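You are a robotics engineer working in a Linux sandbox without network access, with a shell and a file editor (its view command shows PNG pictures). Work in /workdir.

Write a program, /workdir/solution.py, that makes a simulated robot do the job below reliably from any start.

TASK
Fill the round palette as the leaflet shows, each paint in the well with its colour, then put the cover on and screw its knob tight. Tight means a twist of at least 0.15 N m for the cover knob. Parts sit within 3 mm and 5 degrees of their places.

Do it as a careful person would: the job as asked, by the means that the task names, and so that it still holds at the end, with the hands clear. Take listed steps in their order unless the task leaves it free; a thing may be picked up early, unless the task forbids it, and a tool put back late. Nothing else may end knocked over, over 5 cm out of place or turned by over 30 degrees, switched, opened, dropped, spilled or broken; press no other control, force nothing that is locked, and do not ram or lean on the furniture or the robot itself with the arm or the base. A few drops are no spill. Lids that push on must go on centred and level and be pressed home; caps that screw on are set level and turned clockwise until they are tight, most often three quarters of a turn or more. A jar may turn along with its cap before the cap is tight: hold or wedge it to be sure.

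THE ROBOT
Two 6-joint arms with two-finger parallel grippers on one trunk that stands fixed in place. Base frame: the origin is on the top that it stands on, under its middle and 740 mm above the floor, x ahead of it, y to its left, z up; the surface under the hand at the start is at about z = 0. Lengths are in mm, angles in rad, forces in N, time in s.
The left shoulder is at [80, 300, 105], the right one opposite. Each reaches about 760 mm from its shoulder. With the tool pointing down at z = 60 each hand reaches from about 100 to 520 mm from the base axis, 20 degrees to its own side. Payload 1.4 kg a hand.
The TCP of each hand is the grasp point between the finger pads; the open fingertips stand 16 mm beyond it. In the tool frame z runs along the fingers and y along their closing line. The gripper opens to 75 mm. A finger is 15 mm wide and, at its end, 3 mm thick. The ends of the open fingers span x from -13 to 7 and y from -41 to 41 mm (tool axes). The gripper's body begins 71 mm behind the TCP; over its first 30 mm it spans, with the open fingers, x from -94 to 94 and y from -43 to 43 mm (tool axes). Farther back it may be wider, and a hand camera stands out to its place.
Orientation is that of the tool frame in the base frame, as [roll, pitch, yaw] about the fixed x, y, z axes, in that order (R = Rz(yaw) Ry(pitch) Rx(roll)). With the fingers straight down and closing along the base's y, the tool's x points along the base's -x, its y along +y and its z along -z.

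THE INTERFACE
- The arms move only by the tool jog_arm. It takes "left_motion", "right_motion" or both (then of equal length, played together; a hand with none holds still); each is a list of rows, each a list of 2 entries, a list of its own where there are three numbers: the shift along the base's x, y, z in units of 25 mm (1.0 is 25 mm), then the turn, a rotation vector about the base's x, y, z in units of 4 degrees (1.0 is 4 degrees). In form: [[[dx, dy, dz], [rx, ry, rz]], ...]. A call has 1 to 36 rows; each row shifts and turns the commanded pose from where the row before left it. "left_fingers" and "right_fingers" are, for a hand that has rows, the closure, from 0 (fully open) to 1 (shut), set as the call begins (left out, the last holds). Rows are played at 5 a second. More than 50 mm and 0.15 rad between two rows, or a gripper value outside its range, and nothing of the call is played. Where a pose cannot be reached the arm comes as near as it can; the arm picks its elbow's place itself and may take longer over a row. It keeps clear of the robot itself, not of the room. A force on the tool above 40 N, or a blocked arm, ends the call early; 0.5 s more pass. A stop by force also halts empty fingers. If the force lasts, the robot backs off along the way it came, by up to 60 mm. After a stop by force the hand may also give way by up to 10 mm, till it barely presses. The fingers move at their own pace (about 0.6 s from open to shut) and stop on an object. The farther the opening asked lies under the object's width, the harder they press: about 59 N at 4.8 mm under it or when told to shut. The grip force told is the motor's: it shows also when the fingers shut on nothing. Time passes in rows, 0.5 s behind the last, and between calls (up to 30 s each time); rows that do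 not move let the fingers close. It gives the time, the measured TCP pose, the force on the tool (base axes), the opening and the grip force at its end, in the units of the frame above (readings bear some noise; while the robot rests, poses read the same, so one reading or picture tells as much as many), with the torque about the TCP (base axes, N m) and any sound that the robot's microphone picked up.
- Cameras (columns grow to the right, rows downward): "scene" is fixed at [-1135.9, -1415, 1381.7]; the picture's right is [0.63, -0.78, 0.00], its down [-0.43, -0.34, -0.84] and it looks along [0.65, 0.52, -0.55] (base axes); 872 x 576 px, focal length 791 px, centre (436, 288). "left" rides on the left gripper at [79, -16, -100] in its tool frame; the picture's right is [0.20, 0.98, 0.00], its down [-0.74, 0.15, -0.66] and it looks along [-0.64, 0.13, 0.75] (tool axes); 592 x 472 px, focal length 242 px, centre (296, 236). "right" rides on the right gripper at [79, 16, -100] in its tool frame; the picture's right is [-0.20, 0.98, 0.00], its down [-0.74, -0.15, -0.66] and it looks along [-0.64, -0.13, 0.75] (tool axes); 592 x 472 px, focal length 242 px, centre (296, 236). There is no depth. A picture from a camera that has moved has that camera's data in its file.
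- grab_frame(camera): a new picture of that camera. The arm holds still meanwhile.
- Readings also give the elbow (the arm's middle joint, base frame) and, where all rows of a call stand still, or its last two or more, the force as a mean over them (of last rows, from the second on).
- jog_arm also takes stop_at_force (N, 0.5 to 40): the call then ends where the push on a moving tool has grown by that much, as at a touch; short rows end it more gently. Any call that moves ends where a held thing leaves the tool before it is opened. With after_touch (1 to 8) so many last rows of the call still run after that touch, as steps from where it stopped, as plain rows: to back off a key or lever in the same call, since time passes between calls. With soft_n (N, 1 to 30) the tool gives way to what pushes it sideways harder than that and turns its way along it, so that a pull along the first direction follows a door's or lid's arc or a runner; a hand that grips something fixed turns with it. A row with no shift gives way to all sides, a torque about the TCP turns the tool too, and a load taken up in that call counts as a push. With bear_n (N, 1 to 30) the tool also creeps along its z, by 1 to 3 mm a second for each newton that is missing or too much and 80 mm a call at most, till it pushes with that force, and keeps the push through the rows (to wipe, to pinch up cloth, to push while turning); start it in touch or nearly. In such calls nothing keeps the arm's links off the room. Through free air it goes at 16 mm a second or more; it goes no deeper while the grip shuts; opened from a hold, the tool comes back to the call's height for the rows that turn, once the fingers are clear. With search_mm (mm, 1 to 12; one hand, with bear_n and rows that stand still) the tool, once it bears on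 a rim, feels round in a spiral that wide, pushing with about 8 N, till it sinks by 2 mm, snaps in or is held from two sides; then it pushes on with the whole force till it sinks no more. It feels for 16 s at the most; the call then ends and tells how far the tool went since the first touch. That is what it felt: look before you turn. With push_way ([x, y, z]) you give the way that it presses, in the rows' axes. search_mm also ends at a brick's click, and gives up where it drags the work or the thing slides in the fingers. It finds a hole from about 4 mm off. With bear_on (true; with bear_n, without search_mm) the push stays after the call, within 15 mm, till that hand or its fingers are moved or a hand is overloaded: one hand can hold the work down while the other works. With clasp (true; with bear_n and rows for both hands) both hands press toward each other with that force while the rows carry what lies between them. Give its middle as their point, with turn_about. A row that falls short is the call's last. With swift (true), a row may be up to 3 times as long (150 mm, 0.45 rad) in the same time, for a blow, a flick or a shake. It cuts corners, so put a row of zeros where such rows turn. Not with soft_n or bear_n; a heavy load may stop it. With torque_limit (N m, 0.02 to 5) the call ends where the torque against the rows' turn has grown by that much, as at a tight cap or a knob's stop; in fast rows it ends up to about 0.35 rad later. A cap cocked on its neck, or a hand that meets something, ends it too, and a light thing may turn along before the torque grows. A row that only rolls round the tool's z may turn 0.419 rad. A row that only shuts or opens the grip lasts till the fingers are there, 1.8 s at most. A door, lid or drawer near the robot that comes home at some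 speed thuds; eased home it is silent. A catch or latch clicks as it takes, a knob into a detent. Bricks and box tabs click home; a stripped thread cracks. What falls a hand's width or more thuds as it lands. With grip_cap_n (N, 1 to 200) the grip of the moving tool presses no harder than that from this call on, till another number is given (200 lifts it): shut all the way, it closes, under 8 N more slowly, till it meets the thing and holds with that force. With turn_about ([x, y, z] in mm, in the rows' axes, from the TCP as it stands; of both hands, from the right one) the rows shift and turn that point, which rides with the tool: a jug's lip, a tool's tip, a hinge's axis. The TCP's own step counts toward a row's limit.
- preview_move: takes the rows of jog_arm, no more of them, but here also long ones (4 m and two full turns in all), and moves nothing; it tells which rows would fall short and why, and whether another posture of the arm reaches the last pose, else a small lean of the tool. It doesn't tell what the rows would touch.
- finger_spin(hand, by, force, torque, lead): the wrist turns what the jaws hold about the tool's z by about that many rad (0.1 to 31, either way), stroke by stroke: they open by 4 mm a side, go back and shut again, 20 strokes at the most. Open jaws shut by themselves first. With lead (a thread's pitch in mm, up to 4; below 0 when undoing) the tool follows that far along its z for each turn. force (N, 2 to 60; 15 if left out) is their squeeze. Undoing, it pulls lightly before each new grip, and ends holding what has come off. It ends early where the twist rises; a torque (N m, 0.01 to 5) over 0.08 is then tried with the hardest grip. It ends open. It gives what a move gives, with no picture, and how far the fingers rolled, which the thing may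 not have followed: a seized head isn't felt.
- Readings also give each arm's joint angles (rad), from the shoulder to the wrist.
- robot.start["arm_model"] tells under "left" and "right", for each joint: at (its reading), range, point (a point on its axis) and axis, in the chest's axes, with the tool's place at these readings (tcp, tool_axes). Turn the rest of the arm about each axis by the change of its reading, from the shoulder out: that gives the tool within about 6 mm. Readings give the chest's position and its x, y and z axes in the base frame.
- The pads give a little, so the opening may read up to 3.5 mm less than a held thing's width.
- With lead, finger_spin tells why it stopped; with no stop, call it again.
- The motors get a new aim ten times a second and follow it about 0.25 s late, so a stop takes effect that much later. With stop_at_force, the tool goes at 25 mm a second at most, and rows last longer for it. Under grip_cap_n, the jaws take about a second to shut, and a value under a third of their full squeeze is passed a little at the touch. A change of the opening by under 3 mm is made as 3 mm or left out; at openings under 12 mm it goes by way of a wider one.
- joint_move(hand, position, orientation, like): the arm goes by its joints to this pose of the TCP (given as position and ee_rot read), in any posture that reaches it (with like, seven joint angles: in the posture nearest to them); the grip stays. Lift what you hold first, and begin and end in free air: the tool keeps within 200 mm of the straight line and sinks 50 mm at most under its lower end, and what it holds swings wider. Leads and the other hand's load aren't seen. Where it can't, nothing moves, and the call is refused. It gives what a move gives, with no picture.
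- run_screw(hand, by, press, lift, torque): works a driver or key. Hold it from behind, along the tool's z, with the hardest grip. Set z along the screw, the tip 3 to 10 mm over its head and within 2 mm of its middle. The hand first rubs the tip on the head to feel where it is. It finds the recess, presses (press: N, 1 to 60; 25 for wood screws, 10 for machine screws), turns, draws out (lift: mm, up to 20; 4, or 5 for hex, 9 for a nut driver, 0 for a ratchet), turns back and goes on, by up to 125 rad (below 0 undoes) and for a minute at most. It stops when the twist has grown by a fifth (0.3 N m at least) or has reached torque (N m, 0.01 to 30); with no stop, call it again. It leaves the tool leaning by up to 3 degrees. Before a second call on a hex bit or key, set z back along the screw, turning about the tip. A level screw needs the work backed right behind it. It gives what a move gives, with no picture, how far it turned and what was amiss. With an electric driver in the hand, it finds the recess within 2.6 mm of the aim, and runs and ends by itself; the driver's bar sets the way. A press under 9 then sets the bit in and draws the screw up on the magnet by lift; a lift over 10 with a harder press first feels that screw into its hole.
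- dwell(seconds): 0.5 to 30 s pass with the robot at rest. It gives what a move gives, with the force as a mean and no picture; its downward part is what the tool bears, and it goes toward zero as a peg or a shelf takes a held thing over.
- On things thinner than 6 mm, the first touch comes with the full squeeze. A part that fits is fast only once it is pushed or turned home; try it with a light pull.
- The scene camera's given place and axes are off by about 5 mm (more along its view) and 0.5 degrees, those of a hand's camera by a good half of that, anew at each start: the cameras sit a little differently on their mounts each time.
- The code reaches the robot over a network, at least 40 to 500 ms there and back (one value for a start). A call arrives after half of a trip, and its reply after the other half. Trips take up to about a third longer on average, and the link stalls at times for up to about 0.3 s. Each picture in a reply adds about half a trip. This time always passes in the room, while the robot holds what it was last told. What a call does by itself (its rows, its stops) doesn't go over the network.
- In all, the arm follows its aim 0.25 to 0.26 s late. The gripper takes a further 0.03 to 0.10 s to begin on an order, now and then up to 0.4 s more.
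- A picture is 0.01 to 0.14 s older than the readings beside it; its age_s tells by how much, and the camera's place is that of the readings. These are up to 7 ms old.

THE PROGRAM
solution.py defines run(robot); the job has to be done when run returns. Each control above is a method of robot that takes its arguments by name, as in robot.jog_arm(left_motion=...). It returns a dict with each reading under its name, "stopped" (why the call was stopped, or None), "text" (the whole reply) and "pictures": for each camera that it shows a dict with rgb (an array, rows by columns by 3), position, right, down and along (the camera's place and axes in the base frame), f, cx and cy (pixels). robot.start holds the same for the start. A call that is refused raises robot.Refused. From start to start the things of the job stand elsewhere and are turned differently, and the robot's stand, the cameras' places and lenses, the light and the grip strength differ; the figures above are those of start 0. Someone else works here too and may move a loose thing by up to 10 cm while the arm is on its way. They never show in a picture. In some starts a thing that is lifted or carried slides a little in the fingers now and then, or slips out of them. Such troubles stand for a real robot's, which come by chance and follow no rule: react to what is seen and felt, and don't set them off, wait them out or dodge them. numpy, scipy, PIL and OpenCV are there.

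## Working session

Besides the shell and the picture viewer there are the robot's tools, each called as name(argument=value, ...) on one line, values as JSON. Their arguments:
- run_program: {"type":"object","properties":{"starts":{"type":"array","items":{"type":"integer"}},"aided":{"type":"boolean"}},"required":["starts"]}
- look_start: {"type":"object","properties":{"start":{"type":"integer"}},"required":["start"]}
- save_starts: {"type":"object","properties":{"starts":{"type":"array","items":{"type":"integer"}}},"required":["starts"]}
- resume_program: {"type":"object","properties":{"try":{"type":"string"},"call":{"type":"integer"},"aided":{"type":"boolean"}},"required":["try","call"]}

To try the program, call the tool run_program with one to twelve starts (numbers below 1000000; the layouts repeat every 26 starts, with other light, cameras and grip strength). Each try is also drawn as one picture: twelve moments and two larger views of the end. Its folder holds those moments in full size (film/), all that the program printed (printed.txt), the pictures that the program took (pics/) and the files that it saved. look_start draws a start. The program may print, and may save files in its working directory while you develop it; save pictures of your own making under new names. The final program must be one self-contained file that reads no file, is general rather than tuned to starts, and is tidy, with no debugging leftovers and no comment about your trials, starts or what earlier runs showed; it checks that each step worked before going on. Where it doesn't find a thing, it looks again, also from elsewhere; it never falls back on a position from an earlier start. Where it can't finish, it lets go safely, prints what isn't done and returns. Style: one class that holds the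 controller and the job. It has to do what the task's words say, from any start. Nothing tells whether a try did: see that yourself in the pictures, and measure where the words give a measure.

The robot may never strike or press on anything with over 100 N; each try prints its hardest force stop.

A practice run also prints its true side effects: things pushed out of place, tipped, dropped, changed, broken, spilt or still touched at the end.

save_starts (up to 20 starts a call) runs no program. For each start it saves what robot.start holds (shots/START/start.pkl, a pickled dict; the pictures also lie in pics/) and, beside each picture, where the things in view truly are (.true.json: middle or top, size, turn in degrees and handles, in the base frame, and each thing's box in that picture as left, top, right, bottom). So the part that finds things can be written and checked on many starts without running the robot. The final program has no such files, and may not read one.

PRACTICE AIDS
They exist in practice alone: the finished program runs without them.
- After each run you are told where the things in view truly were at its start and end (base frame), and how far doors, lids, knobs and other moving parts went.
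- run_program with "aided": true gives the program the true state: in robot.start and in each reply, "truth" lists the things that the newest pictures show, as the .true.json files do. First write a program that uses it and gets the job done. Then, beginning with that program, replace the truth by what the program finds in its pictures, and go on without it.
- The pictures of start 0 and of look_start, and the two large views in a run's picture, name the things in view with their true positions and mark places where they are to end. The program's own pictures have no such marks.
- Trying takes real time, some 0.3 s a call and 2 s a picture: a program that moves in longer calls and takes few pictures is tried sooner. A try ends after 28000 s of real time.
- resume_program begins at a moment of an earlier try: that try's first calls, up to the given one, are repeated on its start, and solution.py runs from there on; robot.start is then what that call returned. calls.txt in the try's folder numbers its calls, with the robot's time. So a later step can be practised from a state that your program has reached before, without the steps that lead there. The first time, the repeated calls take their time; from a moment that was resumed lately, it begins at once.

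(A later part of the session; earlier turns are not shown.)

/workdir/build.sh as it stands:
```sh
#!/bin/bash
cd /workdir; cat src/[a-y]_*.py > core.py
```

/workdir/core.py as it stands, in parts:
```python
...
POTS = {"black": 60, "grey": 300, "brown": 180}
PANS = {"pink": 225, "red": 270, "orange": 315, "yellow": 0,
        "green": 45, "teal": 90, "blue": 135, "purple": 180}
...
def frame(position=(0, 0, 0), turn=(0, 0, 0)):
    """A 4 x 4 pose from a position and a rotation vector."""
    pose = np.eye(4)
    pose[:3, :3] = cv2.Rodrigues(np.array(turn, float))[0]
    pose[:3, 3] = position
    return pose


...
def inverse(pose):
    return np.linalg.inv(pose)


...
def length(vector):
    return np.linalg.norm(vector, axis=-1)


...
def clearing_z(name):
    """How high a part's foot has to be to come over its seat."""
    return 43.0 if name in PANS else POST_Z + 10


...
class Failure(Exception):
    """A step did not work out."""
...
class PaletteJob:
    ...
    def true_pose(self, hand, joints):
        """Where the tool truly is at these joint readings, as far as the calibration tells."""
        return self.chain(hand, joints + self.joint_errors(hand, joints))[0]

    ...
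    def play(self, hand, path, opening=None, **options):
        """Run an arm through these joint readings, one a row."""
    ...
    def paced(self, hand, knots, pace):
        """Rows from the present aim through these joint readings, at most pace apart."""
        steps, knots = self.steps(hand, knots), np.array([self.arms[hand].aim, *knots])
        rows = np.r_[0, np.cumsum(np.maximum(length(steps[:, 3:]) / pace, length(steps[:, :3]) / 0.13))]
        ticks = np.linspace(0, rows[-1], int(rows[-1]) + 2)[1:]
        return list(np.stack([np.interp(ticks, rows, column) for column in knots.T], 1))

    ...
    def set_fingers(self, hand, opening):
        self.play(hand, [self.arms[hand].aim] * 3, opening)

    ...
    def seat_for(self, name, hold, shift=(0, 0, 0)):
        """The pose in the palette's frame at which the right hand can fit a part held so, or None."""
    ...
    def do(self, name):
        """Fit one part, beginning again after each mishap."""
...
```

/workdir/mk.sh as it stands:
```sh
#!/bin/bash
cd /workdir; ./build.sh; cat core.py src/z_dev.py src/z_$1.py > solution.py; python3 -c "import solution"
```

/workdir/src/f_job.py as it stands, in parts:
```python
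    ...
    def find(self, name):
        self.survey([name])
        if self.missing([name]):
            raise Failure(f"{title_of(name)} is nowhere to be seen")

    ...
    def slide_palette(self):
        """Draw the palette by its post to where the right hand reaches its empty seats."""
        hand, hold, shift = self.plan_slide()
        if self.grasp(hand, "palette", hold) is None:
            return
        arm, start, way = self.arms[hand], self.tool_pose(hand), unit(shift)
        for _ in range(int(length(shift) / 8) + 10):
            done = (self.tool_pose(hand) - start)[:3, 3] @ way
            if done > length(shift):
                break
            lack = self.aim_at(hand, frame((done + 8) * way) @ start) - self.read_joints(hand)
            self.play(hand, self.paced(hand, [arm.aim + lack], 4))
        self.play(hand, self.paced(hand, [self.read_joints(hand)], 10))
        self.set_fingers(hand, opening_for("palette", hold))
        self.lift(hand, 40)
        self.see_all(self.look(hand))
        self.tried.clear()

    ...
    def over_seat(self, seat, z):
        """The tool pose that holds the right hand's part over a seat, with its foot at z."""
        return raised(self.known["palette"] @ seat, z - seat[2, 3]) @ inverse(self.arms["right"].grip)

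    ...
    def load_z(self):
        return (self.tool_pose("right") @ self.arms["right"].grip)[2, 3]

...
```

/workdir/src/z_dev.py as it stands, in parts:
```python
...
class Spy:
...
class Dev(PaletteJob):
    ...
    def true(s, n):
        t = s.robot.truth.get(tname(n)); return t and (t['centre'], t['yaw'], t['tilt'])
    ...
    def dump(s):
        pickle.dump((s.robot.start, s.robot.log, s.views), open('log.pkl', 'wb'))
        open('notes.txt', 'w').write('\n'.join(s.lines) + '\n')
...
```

resume_program(try="023_start31", call=118, aided=true)

```text
start 31: the program ran to its end; ended at 296 s after 59 calls; force stops 0; side effects: none; picture: runs/025_start31/film.png
truly, at the start (base frame, mm): round palette middle [260.0, -113.0, 35.0], turned -87.0 degrees; blue paint pan middle [90.0, -15.0, 10.0], turned -18.0 degrees; red paint pan middle [164.0, 63.0, 10.0], turned -9.0 degrees; green paint pan middle [375.0, 77.0, 10.0], turned 25.0 degrees; yellow paint pan middle [233.0, 65.0, 10.0], turned 0.0 degrees; purple paint pan middle [232.0, 170.0, 10.0], turned -2.0 degrees; orange paint pan middle [340.0, 173.0, 10.0], turned -13.0 degrees; teal paint pan middle [173.0, 159.0, 10.0], turned 3.0 degrees; pink paint pan middle [188.0, 271.0, 10.0], turned -33.0 degrees; grey paint pot middle [61.0, -174.0, 10.0], turned -73.0 degrees; black paint pot middle [163.0, -313.0, 10.0], turned -99.0 degrees; brown paint pot middle [123.0, -372.0, 10.0], turned -114.0 degrees; palette cover middle [360.0, -401.0, 18.0], turned -72.0 degrees; cover knob middle [406.0, 295.0, 9.0], turned -72.0 degrees; palette leaflet middle [526.0, 9.0, 133.0], turned -89.0 degrees
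truly, at the end (base frame, mm): round palette middle [230.0, -152.0, 35.0], turned -88.0 degrees; blue paint pan middle [90.0, -15.0, 10.0], turned -18.0 degrees; red paint pan middle [164.0, 63.0, 10.0], turned -9.0 degrees; green paint pan middle [375.0, 77.0, 10.0], turned 25.0 degrees; yellow paint pan middle [233.0, 65.0, 10.0], turned 0.0 degrees; purple paint pan middle [232.0, 170.0, 10.0], turned -2.0 degrees; orange paint pan middle [340.0, 173.0, 10.0], turned -13.0 degrees; teal paint pan middle [173.0, 159.0, 10.0], turned 3.0 degrees; pink paint pan middle [180.0, -206.0, 22.0], turned -133.0 degrees; grey paint pot middle [245.0, -176.0, 22.0], turned -129.0 degrees; black paint pot middle [243.0, -128.0, 22.0], turned 12.0 degrees; brown paint pot middle [201.0, -154.0, 22.0], turned 30.0 degrees; palette cover middle [360.0, -401.0, 18.0], turned -72.0 degrees; cover knob middle [406.0, 295.0, 9.0], turned -72.0 degrees; saucer middle [-43.0, -435.0, 14.0], turned -90.0 degrees; palette leaflet middle [526.0, 9.0, 133.0], turned -89.0 degrees
1 [213.1, -162.0, 115.1] [-1.5, -1.3, -2.2] [0.04, -0.04, -0.02] 25.3 [([215.0, -166.0, 35.0], -87.0, 0)]
3 [212.4, -162.4, 99.8] [0.8, 0.4, 0.0] [-0.01, -0.01, 0.01] 25.3 [([215.0, -166.0, 35.0], -87.0, 0)]
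5 [214.6, -161.6, 79.2] [0.1, -0.4, -0.7] [0.04, -0.02, -0.02] 25.3 [([215.0, -166.0, 35.0], -87.0, 0)]
7 [214.5, -161.5, 79.2] [-1.2, -0.6, -0.7] [0.04, -0.05, -0.02] 7.0 [([215.0, -166.0, 35.0], -87.0, 0)]
8 [215.1, -160.7, 79.0] [-3.1, -3.7, -0.2] [0.14, -0.2, 0.01] 7.0 [([215.0, -166.0, 35.0], -87.0, 0)]
9 [215.6, -160.5, 78.9] [-2.7, -2.1, -0.4] [0.02, -0.13, 0.02] 7.0 [([215.0, -166.0, 35.0], -87.0, 0)]
10 [215.3, -159.9, 78.9] [-1.3, -3.5, -0.8] [0.04, 0.06, 0.03] 7.0 [([215.0, -166.0, 35.0], -87.0, 0)]
11 [215.8, -159.8, 78.9] [-3.6, -3.2, 0.4] [0.06, -0.16, 0.01] 7.0 [([215.0, -166.0, 35.0], -87.0, 0)]
12 [215.8, -159.5, 78.9] [-5.4, -4.9, -1.4] [-0.01, -0.06, 0.01] 7.0 [([215.0, -166.0, 35.0], -87.0, 0)]
13 [216.8, -159.7, 79.1] [-5.7, -3.4, 0.3] [-0.1, -0.08, -0.01] 7.0 [([216.0, -165.0, 35.0], -87.0, 0)]
14 [218.9, -157.4, 79.1] [-6.2, -5.2, -2.4] [-0.12, 0.04, -0.02] 7.0 [([218.0, -163.0, 35.0], -87.0, 0)]
15 [223.4, -152.4, 79.2] [-4.7, -5.6, -0.4] [-0.09, -0.02, -0.03] 7.0 [([223.0, -159.0, 35.0], -87.0, 0)]
16 [230.2, -146.0, 79.5] [-6.6, -5.2, -5.0] [-0.03, -0.06, -0.03] 7.0 [([230.0, -152.0, 35.0], -88.0, 0)]
17 [228.8, -147.6, 79.4] [-0.3, -0.5, -0.6] [-0.07, -0.04, -0.02] 7.0 [([230.0, -152.0, 35.0], -88.0, 0)]
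18 [228.8, -147.4, 79.4] [-1.2, -0.6, -1.0] [-0.02, 0.03, -0.01] 25.1 [([230.0, -152.0, 35.0], -88.0, 0)]
19 [229.5, -147.4, 115.6] [1.7, 0.2, -0.1] [0.06, -0.06, 0.04] 25.1 [([230.0, -152.0, 35.0], -88.0, 0)]
21 [264.1, -329.4, 126.8] [2.6, 0.8, 0.4] [-0.02, -0.04, 0.02] 25.1 [([230.0, -152.0, 35.0], -88.0, 0)]
```

```bash
cd /workdir && sed -i 's|range(int(length(shift) / 8) + 10)|range(int(length(shift) / 8) + 14)|' src/f_job.py && cat > src/z_drop.py <<'E'
class Dropper(Dev):
    def approach(s, name):
        if name in s.victims:
            s.victims.remove(name); s.find('palette')
            seat = s.seat_for(name, inverse(s.arms['right'].grip))
            route = s.route('right', s.over_seat(seat, clearing_z(name)), s.readings['right_grip_width'])
            near = [i for i, j in enumerate(route) if length((s.true_pose('right', j) - s.known['palette'])[:2, 3]) < (220 if name == 'cover' else 130)]
            k = s.rng.choice(near)
            s.play('right', s.paced('right', route[:k + 1], 25)); z = s.load_z()
            s.set_fingers('right', s.readings['right_grip_width'] + 8); s.readings = s.robot.dwell(seconds=1); s.set_fingers('right', 0)
            t = s.true(name); p = s.true('palette')
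            print(f'DROP {s.robot.n} {name} from z {z:.0f}:', t, 'r %.0f' % length((np.array(t[0]) - p[0])[:2]))
            raise Failure('dropped')
        return super().approach(name)
def run(robot):
    J = Dropper(Spy(robot)); J.rng = np.random.default_rng(int(abs(sum(robot.start['right_position'])) * 1000))
    J.victims = list(J.rng.choice(list(POTS), 1)) + list(J.rng.choice(list(PANS), 3, replace=False)) + ['cover', 'knob']
    try:
        J.run()
    finally:
        J.dump()
E
./mk.sh drop
```

```text
(no output)
```

run_program(starts=[0,1,4,13,20,28], aided=true)

```text
start 0: the program ran to its end; ended at 1080 s after 646 calls; force stops 0; side effects: none; picture: runs/026_start0/film.png
truly, at the start (base frame, mm): round palette middle [337.0, -202.0, 35.0], turned -99.0 degrees; blue paint pan middle [170.0, -81.0, 10.0], turned -1.0 degrees; red paint pan middle [376.0, -13.0, 10.0], turned -1.0 degrees; green paint pan middle [473.0, -15.0, 10.0], turned 12.0 degrees; yellow paint pan middle [216.0, 21.0, 10.0], turned 1.0 degrees; purple paint pan middle [289.0, -14.0, 10.0], turned -13.0 degrees; orange paint pan middle [470.0, 85.0, 10.0], turned -5.0 degrees; teal paint pan middle [245.0, 189.0, 10.0], turned -12.0 degrees; pink paint pan middle [353.0, 81.0, 10.0], turned -27.0 degrees; grey paint pot middle [210.0, -369.0, 10.0], turned -91.0 degrees; black paint pot middle [210.0, -429.0, 10.0], turned -61.0 degrees; brown paint pot middle [223.0, -505.0, 10.0], turned -103.0 degrees; palette cover middle [408.0, -466.0, 18.0], turned -92.0 degrees; cover knob middle [462.0, 195.0, 9.0], turned -96.0 degrees; palette leaflet middle [644.0, -154.0, 133.0], turned -92.0 degrees; saucer middle [57.0, -535.0, 14.0], turned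 -90.0 degrees
truly, at the end (base frame, mm): round palette middle [337.0, -202.0, 35.0], turned -99.0 degrees; blue paint pan middle [293.0, -142.0, 22.0], turned 126.0 degrees; red paint pan middle [325.0, -275.0, 22.0], turned -99.0 degrees; green paint pan middle [397.0, -158.0, 22.0], turned 36.0 degrees; yellow paint pan middle [410.0, -214.0, 22.0], turned -9.0 degrees; purple paint pan middle [240.0, -71.0, 26.0], turned 178.0 degrees; orange paint pan middle [380.0, -262.0, 22.0], turned -54.0 degrees; teal paint pan middle [349.0, -129.0, 22.0], turned 81.0 degrees; pink paint pan middle [277.0, -245.0, 22.0], turned -144.0 degrees; grey paint pot middle [348.0, -229.0, 22.0], turned -136.0 degrees; black paint pot middle [355.0, -180.0, 22.0], turned 36.0 degrees; brown paint pot middle [309.0, -197.0, 22.0], turned -66.0 degrees; palette cover middle [408.0, -466.0, 18.0], turned -92.0 degrees; cover knob middle [462.0, 195.0, 9.0], turned -96.0 degrees; saucer middle [57.0, -535.0, 14.0], turned -90.0 degrees; unfinished study middle [82.0, -680.0, 33.0], turned -90.0 degrees
DROP 41 grey from z 91: ([341.0, -246.0, 31.0], -113.0, 0) r 44
the grey pot: dropped
DROP 122 pink from z 60: ([289.0, -114.0, 31.0], -65.0, 0) r 100
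the pink pan: dropped
DROP 157 red from z 88: ([323.0, -144.0, 31.0], -59.0, 0) r 60
the red pan: dropped
DROP 352 purple from z 53: ([240.0, -71.0, 26.0], 178.0, 90) r 163
the purple pan: dropped
the purple pan: the purple pan is nowhere to be seen
the purple pan: the purple pan is nowhere to be seen
the purple pan: the purple pan is nowhere to be seen
the purple pan: the purple pan is nowhere to be seen
the purple pan: the purple pan is nowhere to be seen
the purple pan: the purple pan is nowhere to be seen
the purple pan: the purple pan is nowhere to be seen
Not done: the purple pan, the cover, the knob (the purple pan is nowhere to be seen).

start 1: the program ran to its end; ended at 843 s after 367 calls; force stops 0; side effects: none; picture: runs/026_start1/film.png
truly, at the start (base frame, mm): round palette middle [316.0, -147.0, 35.0], turned -95.0 degrees; blue paint pan middle [129.0, -43.0, 10.0], turned -32.0 degrees; red paint pan middle [313.0, 29.0, 10.0], turned 7.0 degrees; green paint pan middle [435.0, 30.0, 10.0], turned 4.0 degrees; yellow paint pan middle [127.0, 96.0, 10.0], turned 44.0 degrees; purple paint pan middle [209.0, 126.0, 10.0], turned 6.0 degrees; orange paint pan middle [412.0, 131.0, 10.0], turned -3.0 degrees; teal paint pan middle [228.0, 239.0, 10.0], turned -9.0 degrees; pink paint pan middle [328.0, 157.0, 10.0], turned 3.0 degrees; black paint pot middle [200.0, -339.0, 10.0], turned -98.0 degrees; brown paint pot middle [185.0, -411.0, 10.0], turned -94.0 degrees; palette cover middle [352.0, -462.0, 18.0], turned -91.0 degrees; cover knob middle [396.0, 213.0, 9.0], turned -99.0 degrees; palette leaflet middle [594.0, -156.0, 133.0], turned -91.0 degrees; saucer middle [7.0, -485.0, 14.0], turned -90.0 degrees
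truly, at the end (base frame, mm): round palette middle [316.0, -147.0, 35.0], turned -95.0 degrees; blue paint pan middle [129.0, -43.0, 10.0], turned -32.0 degrees; red paint pan middle [313.0, 29.0, 10.0], turned 7.0 degrees; yellow paint pan middle [127.0, 96.0, 10.0], turned 44.0 degrees; purple paint pan middle [209.0, 126.0, 10.0], turned 6.0 degrees; orange paint pan middle [412.0, 131.0, 10.0], turned -3.0 degrees; teal paint pan middle [228.0, 239.0, 10.0], turned -9.0 degrees; pink paint pan middle [328.0, 157.0, 10.0], turned 3.0 degrees; grey paint pot middle [329.0, -172.0, 22.0], turned -151.0 degrees; black paint pot middle [333.0, -124.0, 22.0], turned 4.0 degrees; brown paint pot middle [322.0, -222.0, 25.0], turned 0.0 degrees; palette cover middle [352.0, -462.0, 18.0], turned -91.0 degrees; cover knob middle [396.0, 213.0, 9.0], turned -99.0 degrees; saucer middle [7.0, -485.0, 14.0], turned -90.0 degrees; unfinished study middle [32.0, -630.0, 33.0], turned -90.0 degrees; palette leaflet middle [594.0, -156.0, 133.0], turned -91.0 degrees
DROP 73 brown from z 66: ([322.0, -222.0, 25.0], 0.0, 90) r 75
the brown pot: dropped
the brown pot: the brown pot is nowhere to be seen
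the brown pot: the brown pot is nowhere to be seen
the brown pot: the brown pot is nowhere to be seen
the brown pot: the brown pot is nowhere to be seen
the brown pot: the brown pot is nowhere to be seen
the brown pot: the brown pot is nowhere to be seen
the brown pot: the brown pot is nowhere to be seen
Not done: the brown pot, the pink pan, the red pan, the orange pan, the yellow pan, the green pan, the teal pan, the blue pan, the purple pan, the cover, the knob (the brown pot is nowhere to be seen).

start 4: the program ran to its end; ended at 827 s after 425 calls; force stops 0; side effects: none; picture: runs/026_start4/film.png
truly, at the start (base frame, mm): round palette middle [396.0, -194.0, 35.0], turned -86.0 degrees; blue paint pan middle [297.0, -15.0, 10.0], turned -12.0 degrees; red paint pan middle [399.0, -16.0, 10.0], turned 4.0 degrees; green paint pan middle [473.0, -15.0, 10.0], turned 12.0 degrees; yellow paint pan middle [208.0, 82.0, 10.0], turned -16.0 degrees; purple paint pan middle [385.0, 77.0, 10.0], turned 6.0 degrees; orange paint pan middle [513.0, 83.0, 10.0], turned -37.0 degrees; teal paint pan middle [308.0, 106.0, 10.0], turned -20.0 degrees; pink paint pan middle [333.0, 204.0, 10.0], turned 13.0 degrees; grey paint pot middle [200.0, -250.0, 10.0], turned -65.0 degrees; black paint pot middle [144.0, -399.0, 10.0], turned -69.0 degrees; brown paint pot middle [215.0, -507.0, 10.0], turned -58.0 degrees; palette cover middle [407.0, -466.0, 18.0], turned -88.0 degrees; cover knob middle [444.0, 202.0, 9.0], turned -89.0 degrees; palette leaflet middle [641.0, -209.0, 133.0], turned -91.0 degrees; saucer middle [57.0, -535.0, 14.0], turned -90.0 degrees
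truly, at the end (base frame, mm): round palette middle [337.0, -184.0, 35.0], turned -85.0 degrees; blue paint pan middle [297.0, -15.0, 10.0], turned -12.0 degrees; red paint pan middle [399.0, -16.0, 10.0], turned 4.0 degrees; green paint pan middle [473.0, -15.0, 10.0], turned 12.0 degrees; yellow paint pan middle [208.0, 82.0, 10.0], turned -16.0 degrees; purple paint pan middle [385.0, 77.0, 10.0], turned 6.0 degrees; orange paint pan middle [513.0, 83.0, 10.0], turned -37.0 degrees; teal paint pan middle [308.0, 106.0, 10.0], turned -20.0 degrees; pink paint pan middle [175.0, -196.0, 10.0], turned -77.0 degrees; grey paint pot middle [353.0, -208.0, 22.0], turned -107.0 degrees; black paint pot middle [349.0, -158.0, 22.0], turned -36.0 degrees; brown paint pot middle [309.0, -186.0, 22.0], turned 57.0 degrees; palette cover middle [407.0, -466.0, 18.0], turned -88.0 degrees; cover knob middle [444.0, 202.0, 9.0], turned -89.0 degrees; saucer middle [57.0, -535.0, 14.0], turned -90.0 degrees; palette leaflet middle [641.0, -209.0, 133.0], turned -91.0 degrees
DROP 74 brown from z 57: ([313.0, -379.0, 10.0], 8.0, 0) r 196
the brown pot: dropped
DROP 131 pink from z 91: ([175.0, -196.0, 10.0], -77.0, 180) r 162
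the pink pan: dropped
the pink pan: the pink pan is nowhere to be seen
the pink pan: the pink pan is nowhere to be seen
the pink pan: the pink pan is nowhere to be seen
the pink pan: the pink pan is nowhere to be seen
the pink pan: the pink pan is nowhere to be seen
the pink pan: the pink pan is nowhere to be seen
the pink pan: the pink pan is nowhere to be seen
Not done: the pink pan, the red pan, the orange pan, the yellow pan, the green pan, the teal pan, the blue pan, the purple pan, the cover, the knob (the pink pan is nowhere to be seen).

start 13: the program ran to its end; ended at 884 s after 391 calls; force stops 0; side effects: none; picture: runs/026_start13/film.png
truly, at the start (base frame, mm): round palette middle [341.0, -200.0, 35.0], turned -95.0 degrees; blue paint pan middle [284.0, -17.0, 10.0], turned -16.0 degrees; red paint pan middle [408.0, -21.0, 10.0], turned 4.0 degrees; green paint pan middle [474.0, -21.0, 10.0], turned 13.0 degrees; yellow paint pan middle [200.0, 60.0, 10.0], turned 21.0 degrees; purple paint pan middle [363.0, 72.0, 10.0], turned 4.0 degrees; orange paint pan middle [546.0, 79.0, 10.0], turned -27.0 degrees; teal paint pan middle [294.0, 147.0, 10.0], turned 8.0 degrees; pink paint pan middle [387.0, 198.0, 10.0], turned -5.0 degrees; grey paint pot middle [125.0, -238.0, 10.0], turned -71.0 degrees; black paint pot middle [264.0, -405.0, 10.0], turned -101.0 degrees; brown paint pot middle [172.0, -415.0, 10.0], turned -100.0 degrees; palette cover middle [414.0, -454.0, 18.0], turned -90.0 degrees; cover knob middle [426.0, 64.0, 9.0], turned -58.0 degrees; palette leaflet middle [646.0, -233.0, 133.0], turned -91.0 degrees; saucer middle [57.0, -535.0, 14.0], turned -90.0 degrees
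truly, at the end (base frame, mm): round palette middle [341.0, -200.0, 35.0], turned -95.0 degrees; blue paint pan middle [284.0, -17.0, 10.0], turned -16.0 degrees; red paint pan middle [408.0, -21.0, 10.0], turned 4.0 degrees; green paint pan middle [474.0, -21.0, 10.0], turned 13.0 degrees; yellow paint pan middle [200.0, 60.0, 10.0], turned 21.0 degrees; purple paint pan middle [363.0, 72.0, 10.0], turned 4.0 degrees; orange paint pan middle [546.0, 79.0, 10.0], turned -27.0 degrees; teal paint pan middle [294.0, 147.0, 10.0], turned 8.0 degrees; pink paint pan middle [387.0, 198.0, 10.0], turned -5.0 degrees; grey paint pot middle [422.0, -192.0, 26.0], turned -93.0 degrees; black paint pot middle [358.0, -176.0, 22.0], turned -15.0 degrees; brown paint pot middle [172.0, -415.0, 10.0], turned -100.0 degrees; palette cover middle [414.0, -454.0, 18.0], turned -90.0 degrees; cover knob middle [426.0, 64.0, 9.0], turned -58.0 degrees; saucer middle [57.0, -535.0, 14.0], turned -90.0 degrees; palette leaflet middle [646.0, -233.0, 133.0], turned -91.0 degrees
DROP 59 grey from z 88: ([422.0, -192.0, 26.0], -93.0, 90) r 81
the grey pot: dropped
the grey pot: the grey pot is nowhere to be seen
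the grey pot: the grey pot is nowhere to be seen
the grey pot: the grey pot is nowhere to be seen
the grey pot: the grey pot is nowhere to be seen
the grey pot: the grey pot is nowhere to be seen
the grey pot: the grey pot is nowhere to be seen
the grey pot: the grey pot is nowhere to be seen
Not done: the grey pot, the brown pot, the pink pan, the red pan, the orange pan, the yellow pan, the green pan, the teal pan, the blue pan, the purple pan, the cover, the knob (the grey pot is nowhere to be seen).

start 20: the program ran to its end; ended at 908 s after 334 calls; force stops 0; side effects: none; picture: runs/026_start20/film.png
truly, at the start (base frame, mm): round palette middle [324.0, -202.0, 35.0], turned -83.0 degrees; blue paint pan middle [278.0, -18.0, 10.0], turned -13.0 degrees; green paint pan middle [480.0, -18.0, 10.0], turned -4.0 degrees; yellow paint pan middle [214.0, 81.0, 10.0], turned 33.0 degrees; purple paint pan middle [390.0, 75.0, 10.0], turned -1.0 degrees; orange paint pan middle [491.0, 87.0, 10.0], turned 14.0 degrees; teal paint pan middle [277.0, 177.0, 10.0], turned 9.0 degrees; pink paint pan middle [375.0, 214.0, 10.0], turned -30.0 degrees; grey paint pot middle [218.0, -373.0, 10.0], turned -76.0 degrees; black paint pot middle [210.0, -421.0, 10.0], turned -99.0 degrees; brown paint pot middle [237.0, -503.0, 10.0], turned -106.0 degrees; palette cover middle [404.0, -482.0, 18.0], turned -96.0 degrees; cover knob middle [558.0, 168.0, 9.0], turned -101.0 degrees; palette leaflet middle [644.0, -168.0, 133.0], turned -88.0 degrees; saucer middle [57.0, -535.0, 14.0], turned -90.0 degrees
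truly, at the end (base frame, mm): round palette middle [324.0, -202.0, 35.0], turned -83.0 degrees; blue paint pan middle [278.0, -18.0, 10.0], turned -13.0 degrees; red paint pan middle [370.0, -16.0, 10.0], turned 2.0 degrees; green paint pan middle [480.0, -18.0, 10.0], turned -4.0 degrees; yellow paint pan middle [214.0, 81.0, 10.0], turned 33.0 degrees; purple paint pan middle [390.0, 75.0, 10.0], turned -1.0 degrees; orange paint pan middle [491.0, 87.0, 10.0], turned 14.0 degrees; teal paint pan middle [277.0, 177.0, 10.0], turned 9.0 degrees; pink paint pan middle [375.0, 214.0, 10.0], turned -30.0 degrees; grey paint pot middle [218.0, -373.0, 10.0], turned -76.0 degrees; black paint pot middle [335.0, -175.0, 28.0], turned 38.0 degrees; brown paint pot middle [237.0, -503.0, 10.0], turned -106.0 degrees; palette cover middle [404.0, -482.0, 18.0], turned -96.0 degrees; cover knob middle [558.0, 168.0, 9.0], turned -101.0 degrees; saucer middle [57.0, -535.0, 14.0], turned -90.0 degrees; unfinished study middle [82.0, -680.0, 33.0], turned -90.0 degrees
DROP 40 black from z 80: ([335.0, -175.0, 28.0], 38.0, 49) r 29
the black pot: dropped
the black pot: the black pot is nowhere to be seen
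the black pot: the black pot is nowhere to be seen
the black pot: the black pot is nowhere to be seen
the black pot: the black pot is nowhere to be seen
the black pot: the black pot is nowhere to be seen
the black pot: the black pot is nowhere to be seen
the black pot: the black pot is nowhere to be seen
Not done: the black pot, the grey pot, the brown pot, the pink pan, the red pan, the orange pan, the yellow pan, the green pan, the teal pan, the blue pan, the purple pan, the cover, the knob (the black pot is nowhere to be seen).

start 28: the program ran to its end; ended at 768 s after 449 calls; force stops 0; side effects: none; picture: runs/026_start28/film.png
truly, at the start (base frame, mm): round palette middle [353.0, -192.0, 35.0], turned -92.0 degrees; blue paint pan middle [210.0, -14.0, 10.0], turned -18.0 degrees; red paint pan middle [376.0, -18.0, 10.0], turned -6.0 degrees; green paint pan middle [446.0, -22.0, 10.0], turned -4.0 degrees; yellow paint pan middle [221.0, 81.0, 10.0], turned -9.0 degrees; purple paint pan middle [293.0, 47.0, 10.0], turned -4.0 degrees; orange paint pan middle [475.0, 72.0, 10.0], turned -21.0 degrees; teal paint pan middle [317.0, 182.0, 10.0], turned 12.0 degrees; pink paint pan middle [404.0, 162.0, 10.0], turned -4.0 degrees; brown paint pot middle [131.0, -413.0, 10.0], turned -84.0 degrees; palette cover middle [400.0, -471.0, 18.0], turned -92.0 degrees; cover knob middle [539.0, 117.0, 9.0], turned -87.0 degrees; palette leaflet middle [644.0, -207.0, 133.0], turned -90.0 degrees; saucer middle [57.0, -535.0, 14.0], turned -90.0 degrees
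truly, at the end (base frame, mm): round palette middle [353.0, -192.0, 35.0], turned -92.0 degrees; blue paint pan middle [210.0, -14.0, 10.0], turned -18.0 degrees; red paint pan middle [272.0, -122.0, 31.0], turned 119.0 degrees; green paint pan middle [446.0, -22.0, 10.0], turned -4.0 degrees; yellow paint pan middle [221.0, 81.0, 10.0], turned -9.0 degrees; purple paint pan middle [293.0, 47.0, 10.0], turned -4.0 degrees; orange paint pan middle [475.0, 72.0, 10.0], turned -21.0 degrees; teal paint pan middle [317.0, 182.0, 10.0], turned 12.0 degrees; pink paint pan middle [300.0, -242.0, 22.0], turned -137.0 degrees; grey paint pot middle [367.0, -216.0, 22.0], turned -140.0 degrees; black paint pot middle [369.0, -168.0, 22.0], turned -24.0 degrees; brown paint pot middle [325.0, -191.0, 22.0], turned -3.0 degrees; palette cover middle [400.0, -471.0, 18.0], turned -92.0 degrees; cover knob middle [539.0, 117.0, 9.0], turned -87.0 degrees; saucer middle [57.0, -535.0, 14.0], turned -90.0 degrees; unfinished study middle [82.0, -680.0, 33.0], turned -90.0 degrees
DROP 43 grey from z 92: ([360.0, -233.0, 31.0], -122.0, 0) r 42
the grey pot: dropped
DROP 120 pink from z 52: ([293.0, -126.0, 30.0], -15.0, 15) r 89
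the pink pan: dropped
DROP 155 red from z 89: ([272.0, -122.0, 31.0], 119.0, 180) r 107
the red pan: dropped
the red pan: the red pan is nowhere to be seen
the red pan: the red pan is nowhere to be seen
the red pan: the red pan is nowhere to be seen
the red pan: the red pan is nowhere to be seen
the red pan: the red pan is nowhere to be seen
the red pan: the red pan is nowhere to be seen
the red pan: the red pan is nowhere to be seen
Not done: the red pan, the orange pan, the yellow pan, the green pan, the teal pan, the blue pan, the purple pan, the cover, the knob (the red pan is nowhere to be seen).
```

```bash
cd /workdir && grep -h 'checkpoint cover' runs/023_start{45,46,48,50,51,42}/notes.txt; python3 - <<'E'
s=open('/workdir/src/z_drop.py').read()
s=s[:s.index('def run(robot)')]+'''def run(robot):
    import glob
    for d in glob.glob('/workdir/runs/023_start*/cp_cover.pkl'):
        cp = pickle.load(open(d, 'rb'))
        if abs(cp['readings']['time'] - robot.start.get('time', cp['readings']['time'] + 99)) < 3 or (robot.start.get('pictures') and length(np.array(robot.start['pictures']['right']['position']) - (frame(cp['readings']['right_position'], Rotation.from_euler('xyz', cp['readings']['right_ee_rot']).as_rotvec()) @ cp['arms']['right'].mount)[:3, 3]) < 1): break
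    else: raise SystemExit('no checkpoint')
    print(d)
    J = Dropper.__new__(Dropper); J.__dict__.update(cp); J.robot = Spy(robot); J.robot.start = None; J.CP = False
    J.rng = np.random.default_rng(int(time.time())); J.victims = ['cover', 'knob']
    try:
        J.do('cover'); J.do('knob'); print('done')
    except Failure as e: print('FAILED', e)
    finally:
        J.dump()
'''
open('/workdir/src/z_drop2.py','w').write(s)
E
./mk.sh drop2
```

```text
[322 t=642] checkpoint cover
[367 t=651] checkpoint cover
[333 t=743] checkpoint cover
[305 t=662] checkpoint cover
[296 t=506] checkpoint cover
[337 t=630] checkpoint cover
```

```bash
cd /workdir && ls && wc -l src/*.py && cat src/z_drop2.py && cat mk.sh build.sh
```

```text
__pycache__
build.sh
core.py
dev0.py
dev1.py
dev10.py
dev11.py
dev12.py
dev13.py
dev14.py
dev15.py
dev16.py
dev17.py
dev18.py
dev19.py
dev2.py
dev20.py
dev21.py
dev22.py
dev23.py
dev24.py
dev25.py
dev26.py
dev27.py
dev28.py
dev29.py
dev3.py
dev30.py
dev31.py
dev32.py
dev33.py
dev34.py
dev35.py
dev36.py
dev37.py
dev38.py
dev39.py
dev4.py
dev40.py
dev41.py
dev42.py
dev43.py
dev44.py
dev45.py
dev46.py
dev47.py
dev48.py
dev49.py
dev5.py
dev50.py
dev51.py
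dev52.py
dev53.py
dev54.py
dev55.py
dev6.py
dev7.py
dev8.py
dev9.py
devlib.py
e1.py
e2.py
e3.py
e4.py
e5.py
e6.py
ed.py
kin.py
mk.sh
mont.py
pics
runs
shots
solution.py
src
start0
tmp
   371 src/a_head.py
   208 src/b_model.py
   468 src/c_see.py
   186 src/d_move.py
   179 src/e_plan.py
   240 src/f_job.py
    79 src/g_knob.py
    66 src/h_main.py
    81 src/z_dev.py
    21 src/z_drop.py
    28 src/z_drop2.py
    23 src/z_exp1.py
    22 src/z_exp10.py
     9 src/z_exp11.py
    29 src/z_exp2.py
    13 src/z_exp3.py
    11 src/z_exp4.py
    11 src/z_exp5.py
    44 src/z_exp6.py
    19 src/z_exp7.py
    33 src/z_exp8.py
    38 src/z_exp9.py
     6 src/z_full.py
  2185 total
class Dropper(Dev):
    def approach(s, name):
        if name in s.victims:
            s.victims.remove(name); s.find('palette')
            seat = s.seat_for(name, inverse(s.arms['right'].grip))
            route = s.route('right', s.over_seat(seat, clearing_z(name)), s.readings['right_grip_width'])
            near = [i for i, j in enumerate(route) if length((s.true_pose('right', j) - s.known['palette'])[:2, 3]) < (220 if name == 'cover' else 130)]
            k = s.rng.choice(near)
            s.play('right', s.paced('right', route[:k + 1], 25)); z = s.load_z()
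            s.set_fingers('right', s.readings['right_grip_width'] + 8); s.readings = s.robot.dwell(seconds=1); s.set_fingers('right', 0)
            t = s.true(name); p = s.true('palette')
            print(f'DROP {s.robot.n} {name} from z {z:.0f}:', t, 'r %.0f' % length((np.array(t[0]) - p[0])[:2]))
            raise Failure('dropped')
        return super().approach(name)
def run(robot):
    import glob
    for d in glob.glob('/workdir/runs/023_start*/cp_cover.pkl'):
        cp = pickle.load(open(d, 'rb'))
        if abs(cp['readings']['time'] - robot.start.get('time', cp['readings']['time'] + 99)) < 3 or (robot.start.get('pictures') and length(np.array(robot.start['pictures']['right']['position']) - (frame(cp['readings']['right_position'], Rotation.from_euler('xyz', cp['readings']['right_ee_rot']).as_rotvec()) @ cp['arms']['right'].mount)[:3, 3]) < 1): break
    else: raise SystemExit('no checkpoint')
    print(d)
    J = Dropper.__new__(Dropper); J.__dict__.update(cp); J.robot = Spy(robot); J.robot.start = None; J.CP = False
    J.rng = np.random.default_rng(int(time.time())); J.victims = ['cover', 'knob']
    try:
        J.do('cover'); J.do('knob'); print('done')
    except Failure as e: print('FAILED', e)
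    finally:
        J.dump()
#!/bin/bash
cd /workdir; ./build.sh; cat core.py src/z_dev.py src/z_$1.py > solution.py; python3 -c "import solution"
#!/bin/bash
cd /workdir; cat src/[a-y]_*.py > core.py
```

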